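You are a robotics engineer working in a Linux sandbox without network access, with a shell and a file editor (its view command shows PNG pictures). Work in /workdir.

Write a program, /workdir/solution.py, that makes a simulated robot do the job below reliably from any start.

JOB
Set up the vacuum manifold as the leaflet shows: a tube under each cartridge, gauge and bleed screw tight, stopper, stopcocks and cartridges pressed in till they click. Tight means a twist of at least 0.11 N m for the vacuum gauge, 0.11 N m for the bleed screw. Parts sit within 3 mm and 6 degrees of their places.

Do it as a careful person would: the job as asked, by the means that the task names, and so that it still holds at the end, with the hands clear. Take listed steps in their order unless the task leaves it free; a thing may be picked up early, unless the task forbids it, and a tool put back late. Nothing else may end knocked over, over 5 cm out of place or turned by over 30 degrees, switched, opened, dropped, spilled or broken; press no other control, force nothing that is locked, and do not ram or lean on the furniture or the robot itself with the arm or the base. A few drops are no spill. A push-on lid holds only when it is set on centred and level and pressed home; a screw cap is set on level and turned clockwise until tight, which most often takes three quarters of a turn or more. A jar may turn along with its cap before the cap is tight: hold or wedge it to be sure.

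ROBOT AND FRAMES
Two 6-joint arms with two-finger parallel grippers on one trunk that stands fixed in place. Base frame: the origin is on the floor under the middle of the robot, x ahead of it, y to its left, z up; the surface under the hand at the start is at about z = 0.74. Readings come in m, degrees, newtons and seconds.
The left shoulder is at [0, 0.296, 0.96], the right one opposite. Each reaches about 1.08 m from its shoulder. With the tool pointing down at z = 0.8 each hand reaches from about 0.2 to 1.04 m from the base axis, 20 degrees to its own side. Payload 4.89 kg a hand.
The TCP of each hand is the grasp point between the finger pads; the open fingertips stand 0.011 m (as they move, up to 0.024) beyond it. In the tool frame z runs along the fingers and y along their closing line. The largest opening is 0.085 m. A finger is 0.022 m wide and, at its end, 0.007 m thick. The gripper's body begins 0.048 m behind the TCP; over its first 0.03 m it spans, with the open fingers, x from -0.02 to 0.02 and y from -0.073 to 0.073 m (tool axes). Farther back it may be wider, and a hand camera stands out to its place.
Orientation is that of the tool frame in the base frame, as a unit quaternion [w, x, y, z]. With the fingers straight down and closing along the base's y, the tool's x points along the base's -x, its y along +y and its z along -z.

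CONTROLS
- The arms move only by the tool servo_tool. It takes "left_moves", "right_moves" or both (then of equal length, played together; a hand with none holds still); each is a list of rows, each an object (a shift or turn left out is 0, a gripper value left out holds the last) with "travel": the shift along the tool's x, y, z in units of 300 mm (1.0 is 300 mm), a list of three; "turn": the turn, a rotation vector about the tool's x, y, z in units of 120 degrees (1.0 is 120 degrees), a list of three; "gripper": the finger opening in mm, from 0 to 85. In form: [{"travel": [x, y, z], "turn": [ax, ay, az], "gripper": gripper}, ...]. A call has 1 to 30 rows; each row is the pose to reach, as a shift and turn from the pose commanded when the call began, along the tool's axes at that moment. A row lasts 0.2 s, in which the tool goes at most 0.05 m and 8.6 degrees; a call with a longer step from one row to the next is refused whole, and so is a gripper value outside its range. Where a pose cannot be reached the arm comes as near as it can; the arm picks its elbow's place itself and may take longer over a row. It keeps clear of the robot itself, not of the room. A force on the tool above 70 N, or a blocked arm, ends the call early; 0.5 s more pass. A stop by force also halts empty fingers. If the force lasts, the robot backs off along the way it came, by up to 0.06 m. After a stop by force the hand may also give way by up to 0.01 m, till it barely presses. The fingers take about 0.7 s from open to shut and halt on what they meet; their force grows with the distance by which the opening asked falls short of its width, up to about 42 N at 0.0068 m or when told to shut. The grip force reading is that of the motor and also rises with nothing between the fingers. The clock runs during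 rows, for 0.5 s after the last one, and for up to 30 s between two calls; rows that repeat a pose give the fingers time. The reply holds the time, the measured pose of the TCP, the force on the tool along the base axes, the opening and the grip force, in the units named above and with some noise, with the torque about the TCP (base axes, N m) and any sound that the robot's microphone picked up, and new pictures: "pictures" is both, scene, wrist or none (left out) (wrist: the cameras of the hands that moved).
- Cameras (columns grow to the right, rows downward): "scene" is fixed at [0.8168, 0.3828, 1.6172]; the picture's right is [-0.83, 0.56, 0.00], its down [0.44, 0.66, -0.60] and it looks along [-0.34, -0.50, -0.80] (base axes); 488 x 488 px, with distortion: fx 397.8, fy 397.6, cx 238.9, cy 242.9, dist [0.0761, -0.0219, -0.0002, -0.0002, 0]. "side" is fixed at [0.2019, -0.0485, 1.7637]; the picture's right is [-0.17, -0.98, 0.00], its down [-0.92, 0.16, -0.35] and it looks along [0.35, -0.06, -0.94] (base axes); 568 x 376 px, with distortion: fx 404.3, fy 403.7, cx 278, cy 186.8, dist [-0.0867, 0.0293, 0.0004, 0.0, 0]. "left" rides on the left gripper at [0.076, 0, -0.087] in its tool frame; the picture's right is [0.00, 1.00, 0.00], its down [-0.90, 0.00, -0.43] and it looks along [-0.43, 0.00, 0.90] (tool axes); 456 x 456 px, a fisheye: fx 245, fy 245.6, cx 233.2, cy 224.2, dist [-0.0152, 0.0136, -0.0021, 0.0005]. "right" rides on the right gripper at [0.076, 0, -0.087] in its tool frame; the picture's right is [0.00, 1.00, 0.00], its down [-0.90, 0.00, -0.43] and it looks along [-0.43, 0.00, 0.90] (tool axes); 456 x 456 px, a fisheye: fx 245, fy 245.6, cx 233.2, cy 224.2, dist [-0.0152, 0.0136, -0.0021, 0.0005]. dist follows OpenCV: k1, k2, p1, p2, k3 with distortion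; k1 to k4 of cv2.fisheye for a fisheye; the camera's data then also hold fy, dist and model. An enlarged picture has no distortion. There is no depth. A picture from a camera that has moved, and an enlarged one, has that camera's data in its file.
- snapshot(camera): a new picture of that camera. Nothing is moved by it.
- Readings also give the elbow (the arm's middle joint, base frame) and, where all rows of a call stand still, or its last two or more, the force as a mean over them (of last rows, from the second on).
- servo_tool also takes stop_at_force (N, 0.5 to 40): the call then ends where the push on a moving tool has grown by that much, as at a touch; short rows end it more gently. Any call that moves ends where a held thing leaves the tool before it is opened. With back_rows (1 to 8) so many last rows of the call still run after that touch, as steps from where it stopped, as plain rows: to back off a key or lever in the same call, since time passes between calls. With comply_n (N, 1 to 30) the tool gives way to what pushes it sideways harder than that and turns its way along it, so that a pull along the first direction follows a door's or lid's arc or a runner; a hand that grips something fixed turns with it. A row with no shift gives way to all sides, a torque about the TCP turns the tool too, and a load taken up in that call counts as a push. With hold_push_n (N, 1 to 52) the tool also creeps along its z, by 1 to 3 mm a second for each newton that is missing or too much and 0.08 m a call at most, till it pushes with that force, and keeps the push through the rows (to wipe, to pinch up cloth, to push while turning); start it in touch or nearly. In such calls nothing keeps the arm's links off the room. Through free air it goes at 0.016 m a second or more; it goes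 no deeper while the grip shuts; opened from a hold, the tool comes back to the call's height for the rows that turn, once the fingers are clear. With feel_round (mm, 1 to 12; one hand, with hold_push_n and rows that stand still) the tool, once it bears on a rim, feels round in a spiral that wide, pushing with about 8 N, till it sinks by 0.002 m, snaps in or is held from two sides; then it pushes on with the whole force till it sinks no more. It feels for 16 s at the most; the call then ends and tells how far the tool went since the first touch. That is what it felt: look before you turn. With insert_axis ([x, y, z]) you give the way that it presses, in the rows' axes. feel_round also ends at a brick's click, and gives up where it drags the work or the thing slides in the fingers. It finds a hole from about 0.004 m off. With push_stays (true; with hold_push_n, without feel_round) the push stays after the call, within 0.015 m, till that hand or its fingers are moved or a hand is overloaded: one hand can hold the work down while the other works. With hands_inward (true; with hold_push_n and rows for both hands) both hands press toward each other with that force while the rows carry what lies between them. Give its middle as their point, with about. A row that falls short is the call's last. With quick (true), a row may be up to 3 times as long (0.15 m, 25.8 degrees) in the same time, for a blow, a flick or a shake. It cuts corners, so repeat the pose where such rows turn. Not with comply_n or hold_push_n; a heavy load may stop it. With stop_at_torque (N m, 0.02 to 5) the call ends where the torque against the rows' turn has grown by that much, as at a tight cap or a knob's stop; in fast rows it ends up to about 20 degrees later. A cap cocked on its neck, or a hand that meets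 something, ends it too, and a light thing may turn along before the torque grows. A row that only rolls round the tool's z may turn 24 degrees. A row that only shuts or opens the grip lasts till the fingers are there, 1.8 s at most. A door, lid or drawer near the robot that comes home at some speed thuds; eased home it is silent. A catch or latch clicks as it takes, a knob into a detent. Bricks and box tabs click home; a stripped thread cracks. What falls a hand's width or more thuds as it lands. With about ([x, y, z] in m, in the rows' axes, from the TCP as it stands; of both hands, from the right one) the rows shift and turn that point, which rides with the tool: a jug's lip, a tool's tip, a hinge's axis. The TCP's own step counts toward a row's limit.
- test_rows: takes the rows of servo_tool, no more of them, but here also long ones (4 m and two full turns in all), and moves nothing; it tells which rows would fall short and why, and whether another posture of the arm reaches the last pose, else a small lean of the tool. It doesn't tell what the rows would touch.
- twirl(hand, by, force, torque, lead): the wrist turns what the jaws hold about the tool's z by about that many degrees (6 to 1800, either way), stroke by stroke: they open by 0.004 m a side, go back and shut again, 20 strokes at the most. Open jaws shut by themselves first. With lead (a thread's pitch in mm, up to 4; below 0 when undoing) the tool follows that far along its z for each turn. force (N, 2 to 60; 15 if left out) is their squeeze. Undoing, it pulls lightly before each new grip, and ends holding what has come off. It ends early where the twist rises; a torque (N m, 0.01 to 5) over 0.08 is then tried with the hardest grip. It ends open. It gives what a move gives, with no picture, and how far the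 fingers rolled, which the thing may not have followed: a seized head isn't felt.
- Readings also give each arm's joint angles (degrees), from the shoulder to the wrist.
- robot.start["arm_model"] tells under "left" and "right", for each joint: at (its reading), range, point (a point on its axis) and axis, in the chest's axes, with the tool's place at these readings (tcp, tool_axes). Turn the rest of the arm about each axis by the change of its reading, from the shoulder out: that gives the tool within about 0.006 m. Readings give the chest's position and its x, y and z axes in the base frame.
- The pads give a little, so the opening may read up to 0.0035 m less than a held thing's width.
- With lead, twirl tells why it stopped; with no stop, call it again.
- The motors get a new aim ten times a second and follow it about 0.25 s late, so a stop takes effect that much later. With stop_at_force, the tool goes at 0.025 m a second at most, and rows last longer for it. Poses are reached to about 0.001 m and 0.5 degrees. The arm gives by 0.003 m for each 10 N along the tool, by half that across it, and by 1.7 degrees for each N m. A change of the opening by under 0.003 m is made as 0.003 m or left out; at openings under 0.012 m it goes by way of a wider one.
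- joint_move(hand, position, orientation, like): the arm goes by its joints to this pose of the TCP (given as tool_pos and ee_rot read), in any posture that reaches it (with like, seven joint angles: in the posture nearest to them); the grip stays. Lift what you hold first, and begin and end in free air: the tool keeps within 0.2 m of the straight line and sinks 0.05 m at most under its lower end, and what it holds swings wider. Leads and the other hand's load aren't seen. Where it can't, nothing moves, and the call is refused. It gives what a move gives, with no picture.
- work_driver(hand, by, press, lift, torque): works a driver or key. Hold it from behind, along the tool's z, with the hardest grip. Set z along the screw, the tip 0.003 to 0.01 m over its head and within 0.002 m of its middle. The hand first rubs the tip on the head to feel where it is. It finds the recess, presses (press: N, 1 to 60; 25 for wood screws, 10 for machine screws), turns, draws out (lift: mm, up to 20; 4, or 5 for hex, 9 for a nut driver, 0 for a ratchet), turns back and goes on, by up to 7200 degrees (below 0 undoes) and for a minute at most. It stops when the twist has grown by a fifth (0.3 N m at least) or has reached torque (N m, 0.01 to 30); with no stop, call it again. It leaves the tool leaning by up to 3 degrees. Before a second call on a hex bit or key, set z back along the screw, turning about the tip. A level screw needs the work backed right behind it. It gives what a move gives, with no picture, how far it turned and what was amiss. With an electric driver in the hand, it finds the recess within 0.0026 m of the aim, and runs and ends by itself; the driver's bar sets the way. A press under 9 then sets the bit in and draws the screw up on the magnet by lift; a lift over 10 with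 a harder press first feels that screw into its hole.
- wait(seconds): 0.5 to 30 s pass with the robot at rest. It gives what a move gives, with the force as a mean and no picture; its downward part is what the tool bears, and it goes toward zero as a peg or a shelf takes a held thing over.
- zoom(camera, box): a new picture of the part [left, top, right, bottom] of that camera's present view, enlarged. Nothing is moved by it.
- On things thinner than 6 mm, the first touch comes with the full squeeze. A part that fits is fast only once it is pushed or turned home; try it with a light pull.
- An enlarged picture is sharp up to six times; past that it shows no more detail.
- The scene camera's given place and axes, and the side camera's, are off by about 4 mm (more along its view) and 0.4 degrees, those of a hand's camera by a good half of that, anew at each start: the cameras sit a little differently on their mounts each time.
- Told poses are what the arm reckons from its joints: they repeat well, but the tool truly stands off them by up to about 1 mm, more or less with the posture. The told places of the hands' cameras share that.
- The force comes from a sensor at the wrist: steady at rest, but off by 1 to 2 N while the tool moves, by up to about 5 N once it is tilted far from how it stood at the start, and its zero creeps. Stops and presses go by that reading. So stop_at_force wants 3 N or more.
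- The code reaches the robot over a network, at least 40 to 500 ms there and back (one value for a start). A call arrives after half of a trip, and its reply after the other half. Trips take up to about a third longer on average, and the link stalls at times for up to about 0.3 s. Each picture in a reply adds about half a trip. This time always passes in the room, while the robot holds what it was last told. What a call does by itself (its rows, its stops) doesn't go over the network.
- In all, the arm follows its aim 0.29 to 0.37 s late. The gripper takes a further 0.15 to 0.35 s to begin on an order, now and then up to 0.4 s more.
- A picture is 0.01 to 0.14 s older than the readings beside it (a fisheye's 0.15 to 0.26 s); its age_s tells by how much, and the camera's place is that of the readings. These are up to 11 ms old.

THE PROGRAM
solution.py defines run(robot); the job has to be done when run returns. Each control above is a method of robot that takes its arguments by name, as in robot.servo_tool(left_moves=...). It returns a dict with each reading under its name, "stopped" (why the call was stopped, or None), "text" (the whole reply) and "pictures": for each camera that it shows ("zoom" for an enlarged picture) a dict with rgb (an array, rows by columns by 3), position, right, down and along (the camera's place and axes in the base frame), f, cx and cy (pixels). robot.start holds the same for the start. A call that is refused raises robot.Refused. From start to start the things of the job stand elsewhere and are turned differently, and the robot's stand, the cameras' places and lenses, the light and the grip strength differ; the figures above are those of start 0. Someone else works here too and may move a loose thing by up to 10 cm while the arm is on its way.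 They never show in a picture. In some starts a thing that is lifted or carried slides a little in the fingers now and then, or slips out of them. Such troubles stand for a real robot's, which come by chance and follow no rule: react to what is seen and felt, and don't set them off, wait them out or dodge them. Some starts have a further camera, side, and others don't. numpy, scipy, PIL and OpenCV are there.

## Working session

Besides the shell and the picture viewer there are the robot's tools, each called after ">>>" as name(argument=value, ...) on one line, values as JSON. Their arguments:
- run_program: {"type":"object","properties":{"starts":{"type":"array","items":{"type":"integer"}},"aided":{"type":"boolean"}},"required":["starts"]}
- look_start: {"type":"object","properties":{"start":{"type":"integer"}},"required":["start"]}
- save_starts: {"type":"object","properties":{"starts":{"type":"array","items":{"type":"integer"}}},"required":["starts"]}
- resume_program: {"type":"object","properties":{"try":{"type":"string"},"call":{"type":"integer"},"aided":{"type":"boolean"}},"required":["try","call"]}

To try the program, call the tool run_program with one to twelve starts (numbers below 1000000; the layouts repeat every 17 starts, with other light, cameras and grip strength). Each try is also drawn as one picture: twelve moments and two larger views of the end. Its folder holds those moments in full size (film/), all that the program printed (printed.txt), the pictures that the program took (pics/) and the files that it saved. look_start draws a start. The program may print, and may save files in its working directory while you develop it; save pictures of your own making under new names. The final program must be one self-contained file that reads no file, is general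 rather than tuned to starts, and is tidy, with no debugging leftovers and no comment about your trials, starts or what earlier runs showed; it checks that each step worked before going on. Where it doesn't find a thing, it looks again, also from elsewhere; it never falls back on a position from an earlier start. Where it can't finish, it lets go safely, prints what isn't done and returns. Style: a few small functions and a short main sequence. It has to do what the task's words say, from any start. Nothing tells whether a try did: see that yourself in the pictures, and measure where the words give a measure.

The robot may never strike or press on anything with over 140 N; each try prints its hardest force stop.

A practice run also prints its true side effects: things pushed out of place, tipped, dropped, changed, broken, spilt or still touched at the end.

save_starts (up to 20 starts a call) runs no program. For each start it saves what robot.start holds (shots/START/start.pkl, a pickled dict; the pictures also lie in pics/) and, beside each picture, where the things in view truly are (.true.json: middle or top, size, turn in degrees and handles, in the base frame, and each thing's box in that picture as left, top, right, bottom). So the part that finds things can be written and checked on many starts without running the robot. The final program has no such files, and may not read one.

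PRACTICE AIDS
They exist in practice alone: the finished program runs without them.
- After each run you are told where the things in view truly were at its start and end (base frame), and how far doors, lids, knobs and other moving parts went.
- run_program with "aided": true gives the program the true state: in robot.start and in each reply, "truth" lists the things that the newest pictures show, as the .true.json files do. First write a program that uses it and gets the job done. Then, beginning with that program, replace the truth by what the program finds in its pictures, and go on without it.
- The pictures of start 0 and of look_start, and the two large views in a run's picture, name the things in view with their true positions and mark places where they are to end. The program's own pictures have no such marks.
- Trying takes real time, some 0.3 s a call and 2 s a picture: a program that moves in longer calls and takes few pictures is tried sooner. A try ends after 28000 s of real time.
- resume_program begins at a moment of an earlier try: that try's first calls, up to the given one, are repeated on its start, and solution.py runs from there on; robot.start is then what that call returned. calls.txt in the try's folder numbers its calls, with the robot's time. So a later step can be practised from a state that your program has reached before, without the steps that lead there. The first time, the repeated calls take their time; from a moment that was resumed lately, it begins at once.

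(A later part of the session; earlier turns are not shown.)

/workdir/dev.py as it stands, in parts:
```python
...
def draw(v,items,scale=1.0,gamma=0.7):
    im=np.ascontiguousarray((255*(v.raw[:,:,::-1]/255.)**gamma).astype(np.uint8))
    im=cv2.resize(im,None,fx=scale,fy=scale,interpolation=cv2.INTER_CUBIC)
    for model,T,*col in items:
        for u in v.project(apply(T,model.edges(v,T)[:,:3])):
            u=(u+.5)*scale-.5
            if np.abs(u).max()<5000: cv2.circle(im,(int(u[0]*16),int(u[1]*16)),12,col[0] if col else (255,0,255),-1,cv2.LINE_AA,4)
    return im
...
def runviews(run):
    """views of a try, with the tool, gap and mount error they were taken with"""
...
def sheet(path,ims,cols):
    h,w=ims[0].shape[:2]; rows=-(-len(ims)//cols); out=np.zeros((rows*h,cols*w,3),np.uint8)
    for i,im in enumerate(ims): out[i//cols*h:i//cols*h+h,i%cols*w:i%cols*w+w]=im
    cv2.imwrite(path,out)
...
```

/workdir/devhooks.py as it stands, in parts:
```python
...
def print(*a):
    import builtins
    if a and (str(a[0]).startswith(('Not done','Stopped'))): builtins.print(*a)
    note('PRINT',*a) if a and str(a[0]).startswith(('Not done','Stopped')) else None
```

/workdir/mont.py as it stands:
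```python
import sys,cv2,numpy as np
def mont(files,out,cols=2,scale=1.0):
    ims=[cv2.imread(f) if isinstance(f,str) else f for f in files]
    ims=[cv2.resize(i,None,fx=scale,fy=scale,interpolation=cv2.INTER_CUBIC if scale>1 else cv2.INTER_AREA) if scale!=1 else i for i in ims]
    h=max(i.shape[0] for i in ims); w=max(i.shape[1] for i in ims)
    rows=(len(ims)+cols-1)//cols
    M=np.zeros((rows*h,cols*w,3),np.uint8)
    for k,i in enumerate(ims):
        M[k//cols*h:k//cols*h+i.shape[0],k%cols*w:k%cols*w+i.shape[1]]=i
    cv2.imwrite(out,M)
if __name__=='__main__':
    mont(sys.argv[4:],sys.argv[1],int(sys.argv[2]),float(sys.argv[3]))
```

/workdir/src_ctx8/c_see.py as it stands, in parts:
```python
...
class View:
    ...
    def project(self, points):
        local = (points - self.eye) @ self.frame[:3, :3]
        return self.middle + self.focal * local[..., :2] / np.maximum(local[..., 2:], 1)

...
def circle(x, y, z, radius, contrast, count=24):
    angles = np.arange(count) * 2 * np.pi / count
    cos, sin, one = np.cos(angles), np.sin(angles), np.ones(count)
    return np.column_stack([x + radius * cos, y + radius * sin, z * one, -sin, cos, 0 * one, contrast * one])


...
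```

```bash
cd /workdir && N=1 S=1 ./lg 030_start25 "===== stopper" 90 200
```

```text
## ===== stopper call 273 t 882.20
## plan stopper right pass w 4.30 less 0 room 6.26 (618.6 -193.1 767.2 133.8 168.0)
## measure stopper 0.47 43 (668.2 -197.8 746.3 -132.1 90.0) was (624.2 -192.6 746.5 127.6 90.0)
## push stopper right (683.8 -210.0 775.2 75.0 140.0) [-35.36 35.36 0. ]
## sight blue cartridge 0.71 (571.0 -336.0 747.9 120.8 87.7)
## sight blue stopcock 0.71 (629.2 -304.9 746.8 -125.1 90.0)
## sight yellow cartridge 0.70 (846.5 -381.4 747.0 91.4 87.2)
## sight purple cartridge 0.67 (566.0 -92.9 746.8 -95.9 87.6)
## sight green stopcock 0.55 (934.1 -91.8 741.0 -64.9 47.0)
## sight stopper 0.52 (629.9 -300.7 740.5 75.4 27.9)
## sight green cartridge 0.46 (867.5 -99.0 790.2 -179.8 124.8)
## sight red cartridge 0.41 (727.5 -452.1 740.1 123.8 40.6)
## sight stopper 0.40 (698.4 -132.3 853.0 -151.6 90.0)
## sight stopper 0.39 (571.5 -149.9 741.8 -45.9 30.6)
## sight blue cartridge 0.77 (571.2 -337.3 746.5 120.8 87.2)
## sight yellow cartridge 0.71 (846.6 -381.7 747.0 91.3 87.3)
## sight yellow stopcock 0.70 (430.9 -329.3 746.5 146.7 90.0)
## sight red cartridge 0.69 (665.7 -473.7 748.3 27.5 87.5)
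## sight blue stopcock 0.68 (629.4 -304.7 746.5 -124.1 90.0)
## sight purple cartridge 0.67 (565.9 -92.9 746.8 -96.4 87.4)
## sight purple stopcock 0.57 (649.2 -459.6 746.5 13.0 90.0)
## sight blue cartridge 0.57 (535.8 -281.4 742.2 -44.5 30.9)
## sight green cartridge 0.57 (628.2 -489.3 738.5 91.1 20.3)
## sight green stopcock 0.54 (612.7 -427.6 740.1 171.9 0.1)
## sight stopper 0.49 (629.1 -290.2 740.0 0.0 0.0)
## sight stopper 0.46 (160.3 -169.5 742.3 17.5 48.8)
## sight stopper 0.45 (160.1 -248.5 742.2 -1.7 46.3)
## sight stopper 0.44 (921.6 -101.3 741.8 -163.3 55.4)
## sight stopper 0.39 (727.4 -126.8 850.2 -162.7 90.0)
## sight red stopcock 0.77 (924.5 -11.4 746.6 176.2 90.0)
## sight green cartridge 0.72 (976.2 -115.1 747.0 160.5 87.4)
## sight yellow cartridge 0.71 (846.4 -382.9 746.3 90.7 86.9)
## sight blue stopcock 0.64 (529.3 -282.4 743.2 -95.7 50.3)
## sight purple cartridge 0.62 (566.2 -93.5 747.5 -97.7 87.7)
## sight blue stopcock 0.61 (611.5 -300.4 742.3 124.7 28.6)
## sight stopper 0.41 (623.6 -292.0 741.6 14.0 33.3)
## sight red cartridge 0.40 (939.7 13.0 740.5 -149.3 47.9)
## sight stopper 0.40 (839.4 -298.4 740.0 0.0 0.0)
## sight stopper 0.39 (728.7 -129.9 850.3 -170.9 90.0)
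## sight stopper 0.20 (569.5 -310.0 746.5 -140.0 90.0)
## sight purple stopcock 0.66 (562.8 -127.9 740.0 -120.0 0.1)
## sight blue stopcock 0.77 (628.5 -305.8 746.6 -124.7 90.0)
## sight red cartridge 0.76 (664.3 -474.1 748.1 27.5 87.5)
## sight yellow stopcock 0.75 (429.5 -329.1 746.6 144.1 90.0)
## sight blue cartridge 0.74 (570.2 -336.5 748.1 121.0 87.2)
## sight purple stopcock 0.70 (648.3 -459.2 746.5 13.2 90.0)
## sight yellow cartridge 0.69 (847.8 -380.8 742.6 103.2 76.5)
## sight green stopcock 0.66 (596.0 -418.8 746.6 34.6 90.0)
## sight purple stopcock 0.62 (556.0 -154.4 740.8 -113.3 31.3)
## sight purple cartridge 0.61 (565.3 -91.5 746.5 -98.5 86.8)
## sight blue cartridge 0.50 (548.6 -299.9 742.5 -74.3 30.5)
## sight purple cartridge 0.47 (643.2 -481.4 740.6 59.2 24.1)
## sight yellow cartridge 0.44 (424.6 -325.8 738.7 29.0 43.1)
## sight green cartridge 0.41 (596.2 -419.2 741.9 -45.5 29.4)
## sight red stopcock 0.83 (924.4 -10.6 746.7 176.2 90.0)
## sight green cartridge 0.76 (976.3 -115.7 746.0 159.9 86.9)
## sight blue stopcock 0.65 (628.2 -306.8 746.6 -126.5 90.0)
## sight stopper 0.41 (623.7 -300.1 741.9 72.5 49.1)
## sight red cartridge 0.40 (910.7 22.5 741.1 -75.0 26.1)
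## sight blue cartridge 0.36 (628.1 -309.6 743.0 104.3 54.2)
## sight yellow cartridge 0.76 (845.6 -382.8 748.5 91.3 87.5)
## sight red cartridge 0.73 (664.0 -474.7 746.6 28.2 87.0)
## sight blue stopcock 0.63 (618.5 -295.9 740.0 -109.3 0.3)
## sight green stopcock 0.60 (595.2 -419.5 746.5 36.3 90.0)
## sight purple stopcock 0.56 (648.2 -493.1 742.7 130.7 52.6)
## sight green stopcock 0.54 (917.0 -85.3 743.5 11.7 52.7)
## sight stopper 0.49 (926.3 -118.5 746.6 152.5 90.0)
## sight stopper 0.46 (814.1 -353.4 740.0 0.0 0.0)
## sight purple cartridge 0.44 (669.6 -463.8 741.5 15.1 27.1)
## sight green cartridge 0.38 (594.6 -418.9 744.0 -30.0 52.7)
## sight stopper 0.33 (634.9 419.3 768.3 -180.0 180.0)
## sight red stopcock 0.84 (925.7 -10.5 746.7 177.3 90.0)
## sight green cartridge 0.62 (978.9 -116.5 747.3 160.5 87.5)
## sight stopper 0.36 (751.9 305.7 746.5 175.4 90.0)
## sight blue cartridge 0.83 (571.1 -335.8 748.5 121.3 87.3)
## sight blue stopcock 0.80 (628.9 -305.3 746.7 -124.7 90.0)
## sight yellow cartridge 0.71 (844.6 -381.4 748.0 91.2 87.8)
## sight red cartridge 0.70 (666.9 -474.6 743.1 31.6 74.9)
## sight purple cartridge 0.63 (565.8 -90.9 747.3 -95.2 87.5)
## sight green stopcock 0.61 (614.2 -434.4 740.5 170.5 21.2)
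## sight stopper 0.59 (807.9 303.2 749.3 -86.2 58.6)
## sight red stopcock 0.59 (924.9 -11.7 746.5 178.7 90.0)
## sight stopper 0.55 (631.2 -296.4 740.0 0.0 0.0)
## sight stopper 0.53 (706.4 -132.0 852.1 -105.6 30.4)
## sight stopper 0.51 (912.8 -95.7 742.8 -75.1 43.1)
## sight stopper 0.47 (557.6 -165.0 740.0 -75.4 20.2)
## sight green stopcock 0.47 (959.2 -112.1 746.6 58.5 90.0)
## sight blue cartridge 0.38 (626.6 -304.5 740.4 150.1 23.6)
## sight red cartridge 0.36 (926.2 39.2 745.0 -104.8 72.3)
## plan stopper left shift w 13 less 0 room 2.72 (813.8 282.8 775.4 93.5 169.6)
```

```bash
cd /workdir && N=1 ./lg 030_start36 "===== stopper" 90 200; grep "sight stopper" runs/030_start36/log.txt | head -40
```

```text
## ===== stopper call 235 t 697.20
## plan stopper right seat w 13 less 0 room 42.19 (497.7 -70.1 790.2 137.1 155.1)
## measure stopper 0.27 43 (484.2 -91.6 757.1 -57.2 49.0) was (494.4 -54.8 756.4 -75.3 24.9)
## TROUBLE the stopper is not where it was
## plan stopper right shift w 13 less 0 room 3.44 (639.9 -186.9 879.4 108.3 142.1)
## measure stopper 0.29 43 (654.8 -174.4 851.8 -99.4 45.1) was (660.9 -178.7 850.4 -119.9 45.1)
## TROUBLE the stopper is not where it was
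## measure stopper 0.62 4 (781.2 -443.6 747.6 159.3 90.0) was (779.8 -440.9 746.5 163.2 90.0)
## plan stopper right pass w 4.30 less 0 room 1.40 (782.7 -439.0 770.3 -17.7 160.9)
## measure stopper 0.61 4 (781.1 -443.9 746.8 159.3 90.0) was (781.2 -443.6 747.6 159.3 90.0)
## plan stopper right pass w 4.30 less 0 room 2.42 (781.3 -444.0 767.5 159.1 165.0)
## measure stopper 0.60 4 (779.8 -443.2 746.3 -13.2 90.0) was (781.1 -443.9 746.8 159.3 90.0)
## push stopper right (789.9 -438.8 767.3 90.0 180.0) [-50. 0. 0.]
## plan stopper right seat w 13 less 0 room 3.45 (726.0 -445.6 777.2 75.0 179.9)
## measure stopper 0.40 43 (728.2 -453.6 746.5 -145.4 90.0) was (726.0 -445.6 740.0 0.0 0.1)
## TROUBLE the stopper is not where it was
## measure stopper 0.37 43 (708.6 -430.7 744.5 -139.6 90.0) was (707.0 -429.9 746.5 -130.2 90.0)
## TROUBLE the stopper is not where it was
## plan stopper right seat w 13 less 0 room 2.73 (725.2 -445.5 777.1 75.0 179.9)
## measure stopper 0.40 43 (725.0 -431.9 746.9 0.1 1.9) was (725.2 -445.6 739.9 0.0 0.1)
## TROUBLE the stopper is not where it was
## plan stopper right seat w 13 less 0 room 2.38 (532.6 -231.6 767.9 122.4 132.5)
## measure stopper 0.50 43 (525.8 -254.1 746.5 -113.4 90.0) was (515.3 -210.3 742.7 -57.6 47.5)
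## plan stopper right pass w 4.30 less 0 room 17.67 (528.8 -252.3 765.1 -149.0 180.0)
## measure stopper 0.35 43 (568.7 -267.0 740.2 -0.0 0.0) was (525.8 -254.1 746.5 -113.4 90.0)
## TROUBLE the stopper is not where it was
## plan stopper right seat w 13 less 0 room 2.96 (712.0 -431.0 781.4 -150.9 165.6)
## measure stopper 0.44 43 (712.0 -436.0 743.0 46.3 7.0) was (703.6 -437.3 740.5 44.6 14.4)
## TROUBLE the stopper is not where it was
## plan stopper right pass w 4.30 less 0 room 3.66 (612.9 -203.6 872.3 -140.0 180.0)
## measure stopper 0.49 43 (617.4 -156.3 837.7 -0.0 0.0) was (615.6 -201.4 853.7 -135.5 90.0)
## plan stopper right seat w 13 less 0 room 6.71 (617.4 -156.4 875.0 -135.0 180.0)
## measure stopper 0.44 43 (650.3 -158.3 844.1 23.7 90.0) was (617.4 -156.3 837.7 -0.0 0.0)
## TROUBLE the stopper is not where it was
## plan stopper right shift w 25 less 0 room 5.51 (887.9 -60.7 767.0 -69.8 168.0)
## measure stopper 0.34 43 (841.1 -38.6 746.5 -125.9 90.0) was (901.1 -60.4 746.7 -173.6 90.0)
## TROUBLE the stopper is not where it was
## TROUBLE no grasp reaches the stopper
## TROUBLE no grasp reaches the stopper
## TROUBLE no grasp reaches the stopper
## TROUBLE no grasp reaches the stopper
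## TROUBLE no grasp reaches the stopper
## ===== red stopcock call 447 t 1494.10
## plan red stopcock right pass w 4.30 less 0 room 16.88 (893.0 -147.6 767.2 -119.9 168.0)
## measure red stopcock 0.66 4 (893.4 -151.6 746.3 -29.9 89.9) was (895.1 -152.9 746.5 -29.9 89.9)
## plan red stopcock right pass w 4.30 less 0 room 17.97 (891.3 -146.3 767.0 -119.9 168.0)
## offered red stopcock 0.79 0.79 d[-1.4 -0.6 -2.3 | -0.9 1.0 -0.1] gap 4.40
## carrier lid 0.92 (665.0 -90.6 830.5 -90.0 0.0) d[0.9 -0.9 -0.4 | -0.0 0.0 0.2] rivals 0.89 0.82
## held red stopcock 0.72 0.72 d[0.1 -0.0 0.3 | 0.0 0.1 0.2] gap 20.00
## touch red stopcock 1.71
## pressed red stopcock 18 0.41 True
## seated red stopcock 0.74 d[-0.3 -0.0 0.2 | 0.2 0.0 0.6]
## ===== yellow stopcock call 480 t 1591.10
## plan yellow stopcock right pass w 4.30 less 0 room 34.27 (403.3 -178.5 765.0 -147.9 180.0)
## measure yellow stopcock 0.74 4 (400.2 -180.5 746.2 -58.9 88.6) was (400.3 -180.3 746.4 -57.9 90.0)
## plan yellow stopcock right pass w 4.30 less 0 room 33.71 (403.6 -178.4 765.7 -148.4 178.6)
## offered yellow stopcock 0.77 0.77 d[0.5 -0.2 -2.9 | -2.8 1.2 3.6] gap 4.40
## carrier lid 0.92 (665.5 -90.3 830.2 -90.0 0.0) d[-0.3 0.5 -0.3 | 0.0 0.0 -0.0] rivals 0.78 0.77
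## held yellow stopcock 0.75 0.75 d[0.2 0.0 0.2 | 0.0 0.0 0.6] gap 20.00
## touch yellow stopcock 0.55
## pressed yellow stopcock 18 -0.75 True
## seated yellow stopcock 0.72 d[0.2 -0.0 0.2 | 0.2 0.1 0.1]
## ===== green stopcock call 513 t 1655.20
## plan green stopcock right pass w 4.30 less 0 room 19.76 (781.2 -459.2 767.1 -104.2 168.0)
## measure green stopcock 0.61 4 (784.9 -462.1 744.8 -20.8 89.8) was (784.6 -463.7 746.4 -14.2 90.0)
## plan green stopcock right pass w 4.30 less 0 room 15.89 (786.1 -458.7 763.5 -110.7 179.8)
## offered green stopcock 0.66 0.70 d[-0.5 -2.7 0.6 | -0.4 0.8 0.1] gap 4.40
## carrier lid 0.92 (665.5 -90.4 830.4 -90.0 0.0) d[0.0 -0.1 0.2 | -0.0 -0.0 -0.0] rivals 0.77 0.72
## held green stopcock 0.75 0.75 d[0.1 -0.0 -0.5 | 0.0 0.1 0.4] gap 20.00
## touch green stopcock 8.89
## felt green stopcock 2.19 d[-0.5 2.0 -2.2 | 1.2 -0.1 -0.7]
## pressed green stopcock 18 0.59 True
## seated green stopcock 0.75 d[0.5 -0.7 0.6 | 0.3 0.1 0.8]
## ===== blue stopcock call 548 t 1731.40
## plan blue stopcock right shift w 35 less 0 room 34.82 (621.9 -540.9 766.8 150.4 140.0)
## measure blue stopcock 0.60 4 (621.3 -560.0 746.1 151.5 90.0) was (619.4 -559.7 746.7 150.3 90.1)
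## plan blue stopcock right shift w 35 less 0 room 33.98 (623.4 -541.2 766.3 151.5 140.0)
## plan blue stopcock right pass w 4.30 less 0 room 58.75 (463.9 -51.7 765.1 61.5 180.0)
## measure blue stopcock 0.68 4 (467.7 -48.3 746.7 152.0 90.0) was (465.6 -48.7 746.5 151.5 90.0)
## plan blue stopcock right pass w 4.30 less 0 room 60.31 (466.1 -51.4 765.3 62.0 180.0)
## offered blue stopcock 0.72 0.72 d[0.5 0.1 -2.0 | -0.7 1.0 3.9] gap 4.40
## carrier lid 0.91 (664.9 -89.9 830.3 -90.0 0.0) d[-0.5 -0.5 -0.1 | -0.0 0.0 0.1] rivals 0.73 0.66
## held blue stopcock 0.74 0.74 d[-0.1 0.0 0.0 | 0.1 0.0 1.6] gap 20.00
## touch blue stopcock 6.67
## felt blue stopcock 0.87 d[-0.9 1.7 -0.9 | 1.3 0.7 -0.6]
## pressed blue stopcock 18 -0.73 True
## seated blue stopcock 0.74 d[-0.0 -0.0 0.3 | 0.2 -0.0 0.2]
## ===== purple stopcock call 596 t 1835.80
## measure purple stopcock 0.68 4 (713.1 -446.6 746.3 40.7 89.9) was (712.1 -445.8 746.3 40.4 90.0)
## push purple stopcock right (754.8 -470.2 769.7 -120.0 160.0) [-48.3 12.94 0. ]
##   sight stopper 0.48 (1023.7 -37.6 746.6 yaw -112.2 tilt 90.0)
##   sight stopper 0.44 (779.2 -171.0 739.9 yaw -57.6 tilt 19.6)
##   sight stopper 0.38 (554.3 -357.7 746.5 yaw 30.8 tilt 90.0)
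##   sight stopper 0.56 (494.4 -54.8 756.4 yaw -75.3 tilt 24.9)
##   sight stopper 0.49 (755.9 -439.7 742.2 yaw 163.6 tilt 52.7)
##   sight stopper 0.35 (480.1 -94.9 746.5 yaw -104.5 tilt 90.0)
##   sight stopper 0.34 (579.3 -336.3 746.5 yaw 169.4 tilt 90.0)
##   sight stopper 0.51 (547.4 -329.1 761.3 yaw 48.5 tilt 126.9)
##   sight stopper 0.43 (532.5 -349.9 743.4 yaw 45.8 tilt 53.4)
##   sight stopper 0.40 (765.7 -223.0 742.6 yaw 107.7 tilt 52.8)
##   sight stopper 0.39 (672.3 -177.4 850.9 yaw -177.2 tilt 90.0)
##   sight stopper 0.37 (736.9 -436.4 746.5 yaw 10.3 tilt 90.0)
##   sight stopper 0.46 (1026.6 -163.3 747.4 yaw 67.2 tilt 90.1)
##   sight stopper 0.42 (1021.6 -40.3 755.9 yaw -161.1 tilt 90.0)
##   sight stopper 0.37 (652.3 -177.5 853.7 yaw 179.7 tilt 90.0)
##   sight stopper 0.32 (1029.9 125.6 751.1 yaw 6.2 tilt 90.0)
##   sight stopper 0.39 (1031.2 44.9 749.6 yaw 1.0 tilt 90.0)
##   sight stopper 0.31 (716.6 457.1 746.5 yaw 3.2 tilt 90.0)
##   sight stopper 0.60 (660.9 -178.7 850.4 yaw -119.9 tilt 45.1)
##   sight stopper 0.42 (499.3 -227.1 746.5 yaw -168.7 tilt 90.0)
##   sight stopper 0.29 (727.2 -62.9 746.5 yaw -56.7 tilt 90.0)
##   sight stopper 0.28 (733.1 -1.2 743.7 yaw -103.3 tilt 57.0)
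##   sight stopper 0.63 (779.8 -440.9 746.5 yaw 163.2 tilt 90.0)
##   sight stopper 0.46 (178.7 -421.3 740.3 yaw 168.2 tilt 45.5)
##   sight stopper 0.43 (672.1 -177.2 854.1 yaw 173.1 tilt 90.0)
##   sight stopper 0.35 (158.5 -498.9 741.3 yaw 29.0 tilt 45.6)
##   sight stopper 0.59 (778.2 -438.1 740.6 yaw 105.9 tilt 26.7)
##   sight stopper 0.37 (680.5 -179.2 858.3 yaw -11.7 tilt 90.0)
##   sight stopper 0.38 (159.7 -306.3 742.4 yaw 31.2 tilt 52.5)
##   sight stopper 0.39 (451.1 -130.9 742.3 yaw 1.0 tilt 51.5)
##   sight stopper 0.40 (558.4 -357.9 746.5 yaw -80.4 tilt 90.0)
##   sight stopper 0.63 (726.0 -445.6 740.0 yaw 0.0 tilt 0.1)
##   sight stopper 0.42 (549.7 -357.2 741.5 yaw -60.3 tilt 28.7)
##   sight stopper 0.47 (722.6 -472.2 740.2 yaw 179.3 tilt 24.4)
##   sight stopper 0.39 (497.7 -233.8 746.5 yaw 55.7 tilt 90.0)
##   sight stopper 0.60 (725.7 -450.5 742.6 yaw 90.1 tilt 54.1)
##   sight stopper 0.36 (821.5 -608.2 743.8 yaw -0.0 tilt 0.0)
##   sight stopper 0.51 (726.3 -451.0 741.7 yaw 118.4 tilt 54.8)
##   sight stopper 0.34 (489.1 -237.8 746.5 yaw -146.5 tilt 90.0)
##   sight stopper 0.29 (668.6 -181.4 867.2 yaw -32.8 tilt 90.0)
```

```bash
cd /workdir && cat mfits.py; grep -n "measure stopper" -B3 runs/030_start25/log.txt | grep -v "^--" | cut -c1-130 | head -12; grep -n "measure stopper" -B4 runs/030_start36/log.txt | grep "zoom\|measure" | cut -c1-130 | head -40
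```

```text
"""python3 mfits.py run:n,n run:n ... : fits of several runs on one sheet; env K=scale, R=1 raw too"""
from dev import *
import os
T=things(); ims=[]; K=float(os.environ.get('K',.8))
for arg in sys.argv[1:]:
    run,ns=arg.split(':'); run='runs/'+run; V={v.n:v for v in runviews(run)}
    F=[]; f=open(run+'/fits.pkl','rb')
    while True:
        try: F.append(pickle.load(f))
        except EOFError: break
    for n in map(int,ns.split(',')):
        v=V[n]; items=[(T[r['thing']],r['frame']) for r in F if n in r['views']]
        for it in ([items,[]] if os.environ.get('R') else [items]):
            im=draw(v,it,K,.75); im=cv2.resize(im,(int(456*K),)*2); cv2.putText(im,run.split('start')[1]+':'+str(n),(5,20),0,.7,(0,255,255),2); ims.append(im)
sheet('v/a.png',ims,min(len(ims),int(1850/456/K)))
477-275 zoom r f=1044
478-276 888.8s r servo moves=5 -> (574.0 -235.3 815.7 yaw 133.9 tilt 167.9) gap 24.5 F[0.  0.1 0.3] T[ 0.   -0.03 -0.02]  
479-277 zoom r f=1101
480:## measure stopper 0.47 43 (668.2 -197.8 746.3 yaw -132.1 tilt 90.0) was (624.2 -192.6 746.5 yaw 127.6 tilt 90.0)
598-308 zoom l f=973
599-309 1047.0s l servo moves=5 -> (872.2 286.8 825.1 yaw 93.5 tilt 169.6) gap 33.2 F[-0.1 -0.5  0.6] T[ 0.07 -0.04 -0.02]  
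600-310 zoom l f=994
601:## measure stopper 0.34 43 (777.2 248.6 749.0 yaw 72.6 tilt 31.4) was (807.9 303.2 749.3 yaw -86.2 tilt 58.6)
417-237 zoom r f=1039
419-239 zoom r f=1079
420:## measure stopper 0.27 43 (484.2 -91.6 757.1 yaw -57.2 tilt 49.0) was (494.4 -54.8 756.4 yaw -75.3 tilt 24.9)
498-261 zoom r f=1046
500-263 zoom r f=1085
501:## measure stopper 0.29 43 (654.8 -174.4 851.8 yaw -99.4 tilt 45.1) was (660.9 -178.7 850.4 yaw -119.9 tilt 45.1)
574-278 zoom r f=870
576-280 zoom r f=905
577:## measure stopper 0.62 4 (781.2 -443.6 747.6 yaw 159.3 tilt 90.0) was (779.8 -440.9 746.5 yaw 163.2 tilt 90.0)
581-283 zoom r f=1040
583-285 zoom r f=1085
584:## measure stopper 0.61 4 (781.1 -443.9 746.8 yaw 159.3 tilt 90.0) was (781.2 -443.6 747.6 yaw 159.3 tilt 90.0)
588-288 zoom r f=939
590-290 zoom r f=965
591:## measure stopper 0.60 4 (779.8 -443.2 746.3 yaw -13.2 tilt 90.0) was (781.1 -443.9 746.8 yaw 159.3 tilt 90.0)
679-308 zoom r f=1040
681-310 zoom r f=1067
682:## measure stopper 0.40 43 (728.2 -453.6 746.5 yaw -145.4 tilt 90.0) was (726.0 -445.6 740.0 yaw 0.0 tilt 0.1)
769-324 zoom r f=870
771-326 zoom r f=882
772:## measure stopper 0.37 43 (708.6 -430.7 744.5 yaw -139.6 tilt 90.0) was (707.0 -429.9 746.5 yaw -130.2 tilt 90.0)
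853-340 zoom r f=1040
855-342 zoom r f=1079
856:## measure stopper 0.40 43 (725.0 -431.9 746.9 yaw 0.1 tilt 1.9) was (725.2 -445.6 739.9 yaw 0.0 tilt 0.1)
942-357 zoom r f=1040
944-359 zoom r f=1076
945:## measure stopper 0.50 43 (525.8 -254.1 746.5 yaw -113.4 tilt 90.0) was (515.3 -210.3 742.7 yaw -57.6 tilt 47.5)
948-361 zoom r f=958
950-363 zoom r f=975
951:## measure stopper 0.35 43 (568.7 -267.0 740.2 yaw -0.0 tilt 0.0) was (525.8 -254.1 746.5 yaw -113.4 tilt 90.0)
1035-377 zoom r f=1072
1037-379 zoom r f=1096
1038:## measure stopper 0.44 43 (712.0 -436.0 743.0 yaw 46.3 tilt 7.0) was (703.6 -437.3 740.5 yaw 44.6 tilt 14.4)
1205-410 zoom r f=1031
1207-412 zoom r f=1086
1208:## measure stopper 0.49 43 (617.4 -156.3 837.7 yaw -0.0 tilt 0.0) was (615.6 -201.4 853.7 yaw -135.5 tilt 90.0)
1211-414 zoom r f=1029
1213-416 zoom r f=1068
1214:## measure stopper 0.44 43 (650.3 -158.3 844.1 yaw 23.7 tilt 90.0) was (617.4 -156.3 837.7 yaw -0.0 tilt 0.0)
1290-431 zoom r f=1017
```

```bash
cd /workdir && R=1 K=0.8 python3 mfits.py 030_start25:275,277 030_start36:278,283,288,308,357 && grep "sight stopper" runs/030_start25/log.txt | head -5
```

```text
##   sight stopper 0.65 (824.1 80.0 741.3 yaw -94.3 tilt 52.5)
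##   sight stopper 0.61 (635.2 -203.4 740.4 yaw -58.6 tilt 36.4)
##   sight stopper 0.49 (925.5 -118.8 746.6 yaw 174.1 tilt 90.0)
##   sight stopper 0.48 (814.2 -353.2 739.9 yaw 0.0 tilt 0.0)
##   sight stopper 0.36 (799.5 -116.5 741.2 yaw -70.0 tilt 50.5)
```

View /workdir/v/a.png

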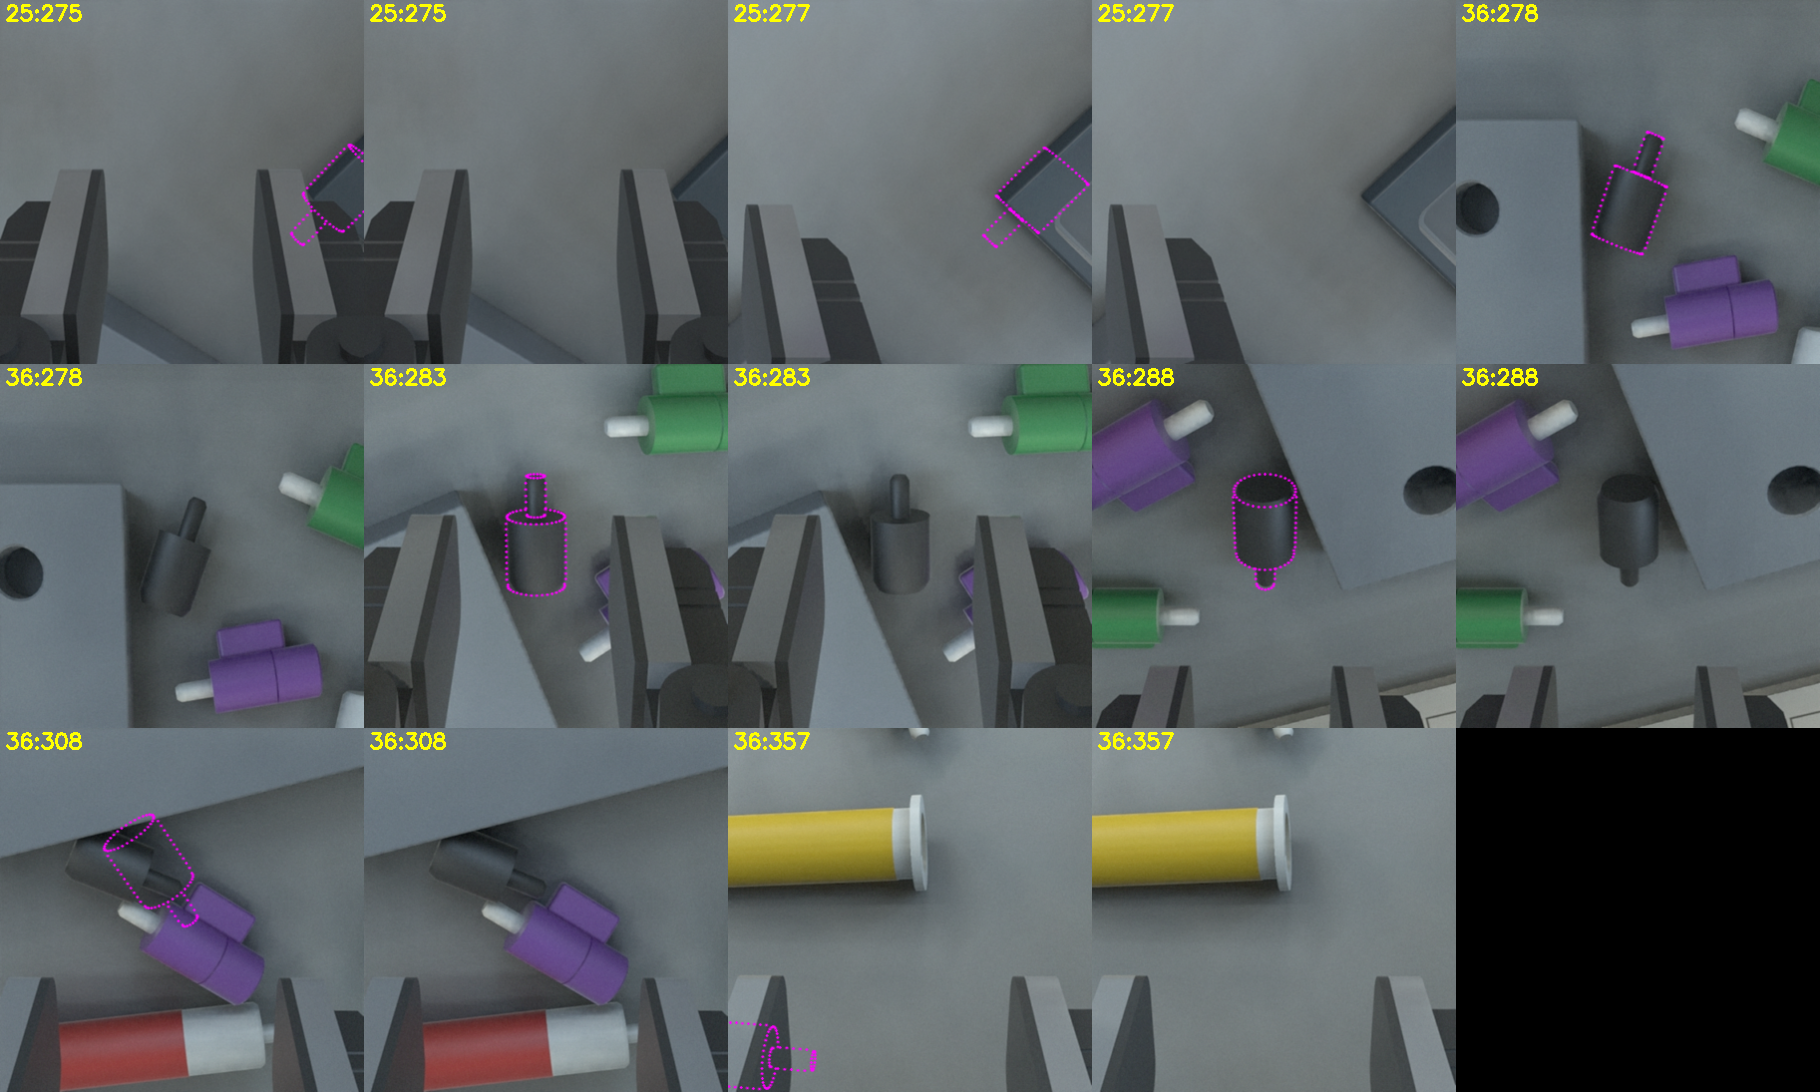

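```bash
cd /workdir && grep -n "sight stopper\|zoom" runs/030_start25/log.txt | sed -n 1,22p | cut -c1-100; N= ./lg 030_start25 "measure stopper" 14 170; python3 - <<'EOF'
from dev import *
V={v.n:v for v in runviews('runs/030_start25')}
ns=[n for n in V if 278<n<308]; print(ns)
ims=[]
for n in ns[:8]:
    v=V[n]; im=draw(v,[],1.0,.75); p=v.project(np.array([624,-193,746.])); cv2.circle(im,tuple(int(x) for x in p),int(100*v.focal/v.distance),(0,0,255),1); cv2.putText(im,str(n),(5,20),0,.7,(0,255,255),2); ims.append(im)
sheet('v/a.png',ims,4)
EOF
```

```text
3:3 zoom l f=600
7:6 zoom r f=600
10:8 zoom r f=255
13:10 zoom r f=241
16:12 zoom r f=258
22:14 zoom r f=259
25:16 zoom r f=242
29:19 zoom r f=256
33:##   sight stopper 0.65 (824.1 80.0 741.3 yaw -94.3 tilt 52.5)
36:##   sight stopper 0.61 (635.2 -203.4 740.4 yaw -58.6 tilt 36.4)
39:##   sight stopper 0.49 (925.5 -118.8 746.6 yaw 174.1 tilt 90.0)
41:##   sight stopper 0.48 (814.2 -353.2 739.9 yaw 0.0 tilt 0.0)
45:##   sight stopper 0.36 (799.5 -116.5 741.2 yaw -70.0 tilt 50.5)
47:21 zoom r f=258
50:##   sight stopper 0.72 (624.0 -193.3 746.5 yaw -67.3 tilt 90.0)
60:##   sight stopper 0.48 (838.7 -297.1 740.0 yaw -0.0 tilt 0.0)
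61:##   sight stopper 0.48 (814.6 -349.0 739.8 yaw -0.0 tilt 0.1)
72:23 zoom r f=255
79:##   sight stopper 0.71 (623.5 -193.7 746.5 yaw -33.0 tilt 90.0)
85:##   sight stopper 0.54 (556.8 -163.1 741.5 yaw -103.5 tilt 29.1)
96:25 zoom r f=256
99:##   sight stopper 0.74 (624.2 -192.6 746.5 yaw 127.6 tilt 90.0)
## measure stopper 0.47 43 (668.2 -197.8 746.3 -132.1 90.0) was (624.2 -192.6 746.5 127.6 90.0)
## push stopper right (683.8 -210.0 775.2 75.0 140.0) [-35.36 35.36 0. ]
278 921.0s r n11 -> (675.9 -238.6 810.1 75.0 140.2) gap 0.0 F[ 0. -0.1 0.6] 
279 926.0s r n18 saf=5 -> (683.6 -210.5 775.0 74.7 140.2) gap 0.0 F[-0.2 -0.3 0.4] 
280 927.5s r n16 saf=7 -> (681.8 -208.9 775.3 74.5 140.3) gap 0.0 F[-0.4 -1.2 0.6] STOP 3 force |
281 929.9s r n7 -> (674.3 -236.4 809.7 74.5 140.3) gap 0.0 F[ 0.1 -0.1 0.7] 
282 932.5s r n8 -> (631.0 -245.8 947.8 60.1 175.6) gap 85.2 F[ 0. -0.2 -0.5] 
284 940.5s r n5 -> (548.8 -256.0 1047.2 60.1 175.6) gap 85.2 F[ 0.4 -0.5 -0.1] 
286 952.4s r n9 -> (799.0 -255.1 1047.8 60.2 175.8) gap 85.2 F[-0.2 -0.4 -0.1] 
288 962.3s r n10 -> (548.9 -55.6 1048.0 60.2 175.7) gap 85.2 F[ 0.1 -0.5 -0.1] 
290 967.7s r n11 -> (515.3 -395.4 1047.4 0.0 176.2) gap 85.2 F[-0.5 0. -0.3] 
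292 980.5s r n17 -> (648.2 -301.0 1089.1 127.6 176.2) gap 85.2 F[-0.2 -0.5 -0.4] 
293 985.0s r n17 -> (741.4 -147.7 1083.1 -104.8 176.4) gap 85.2 F[-0.4 -0.9 0. ] 
294 989.3s r n16 -> (764.2 5.5 1047.8 0.2 175.9) gap 85.2 F[-0.6 -1.2 -0.2] 
[283, 285, 287, 289, 291, 295, 297, 300, 302, 305]
```

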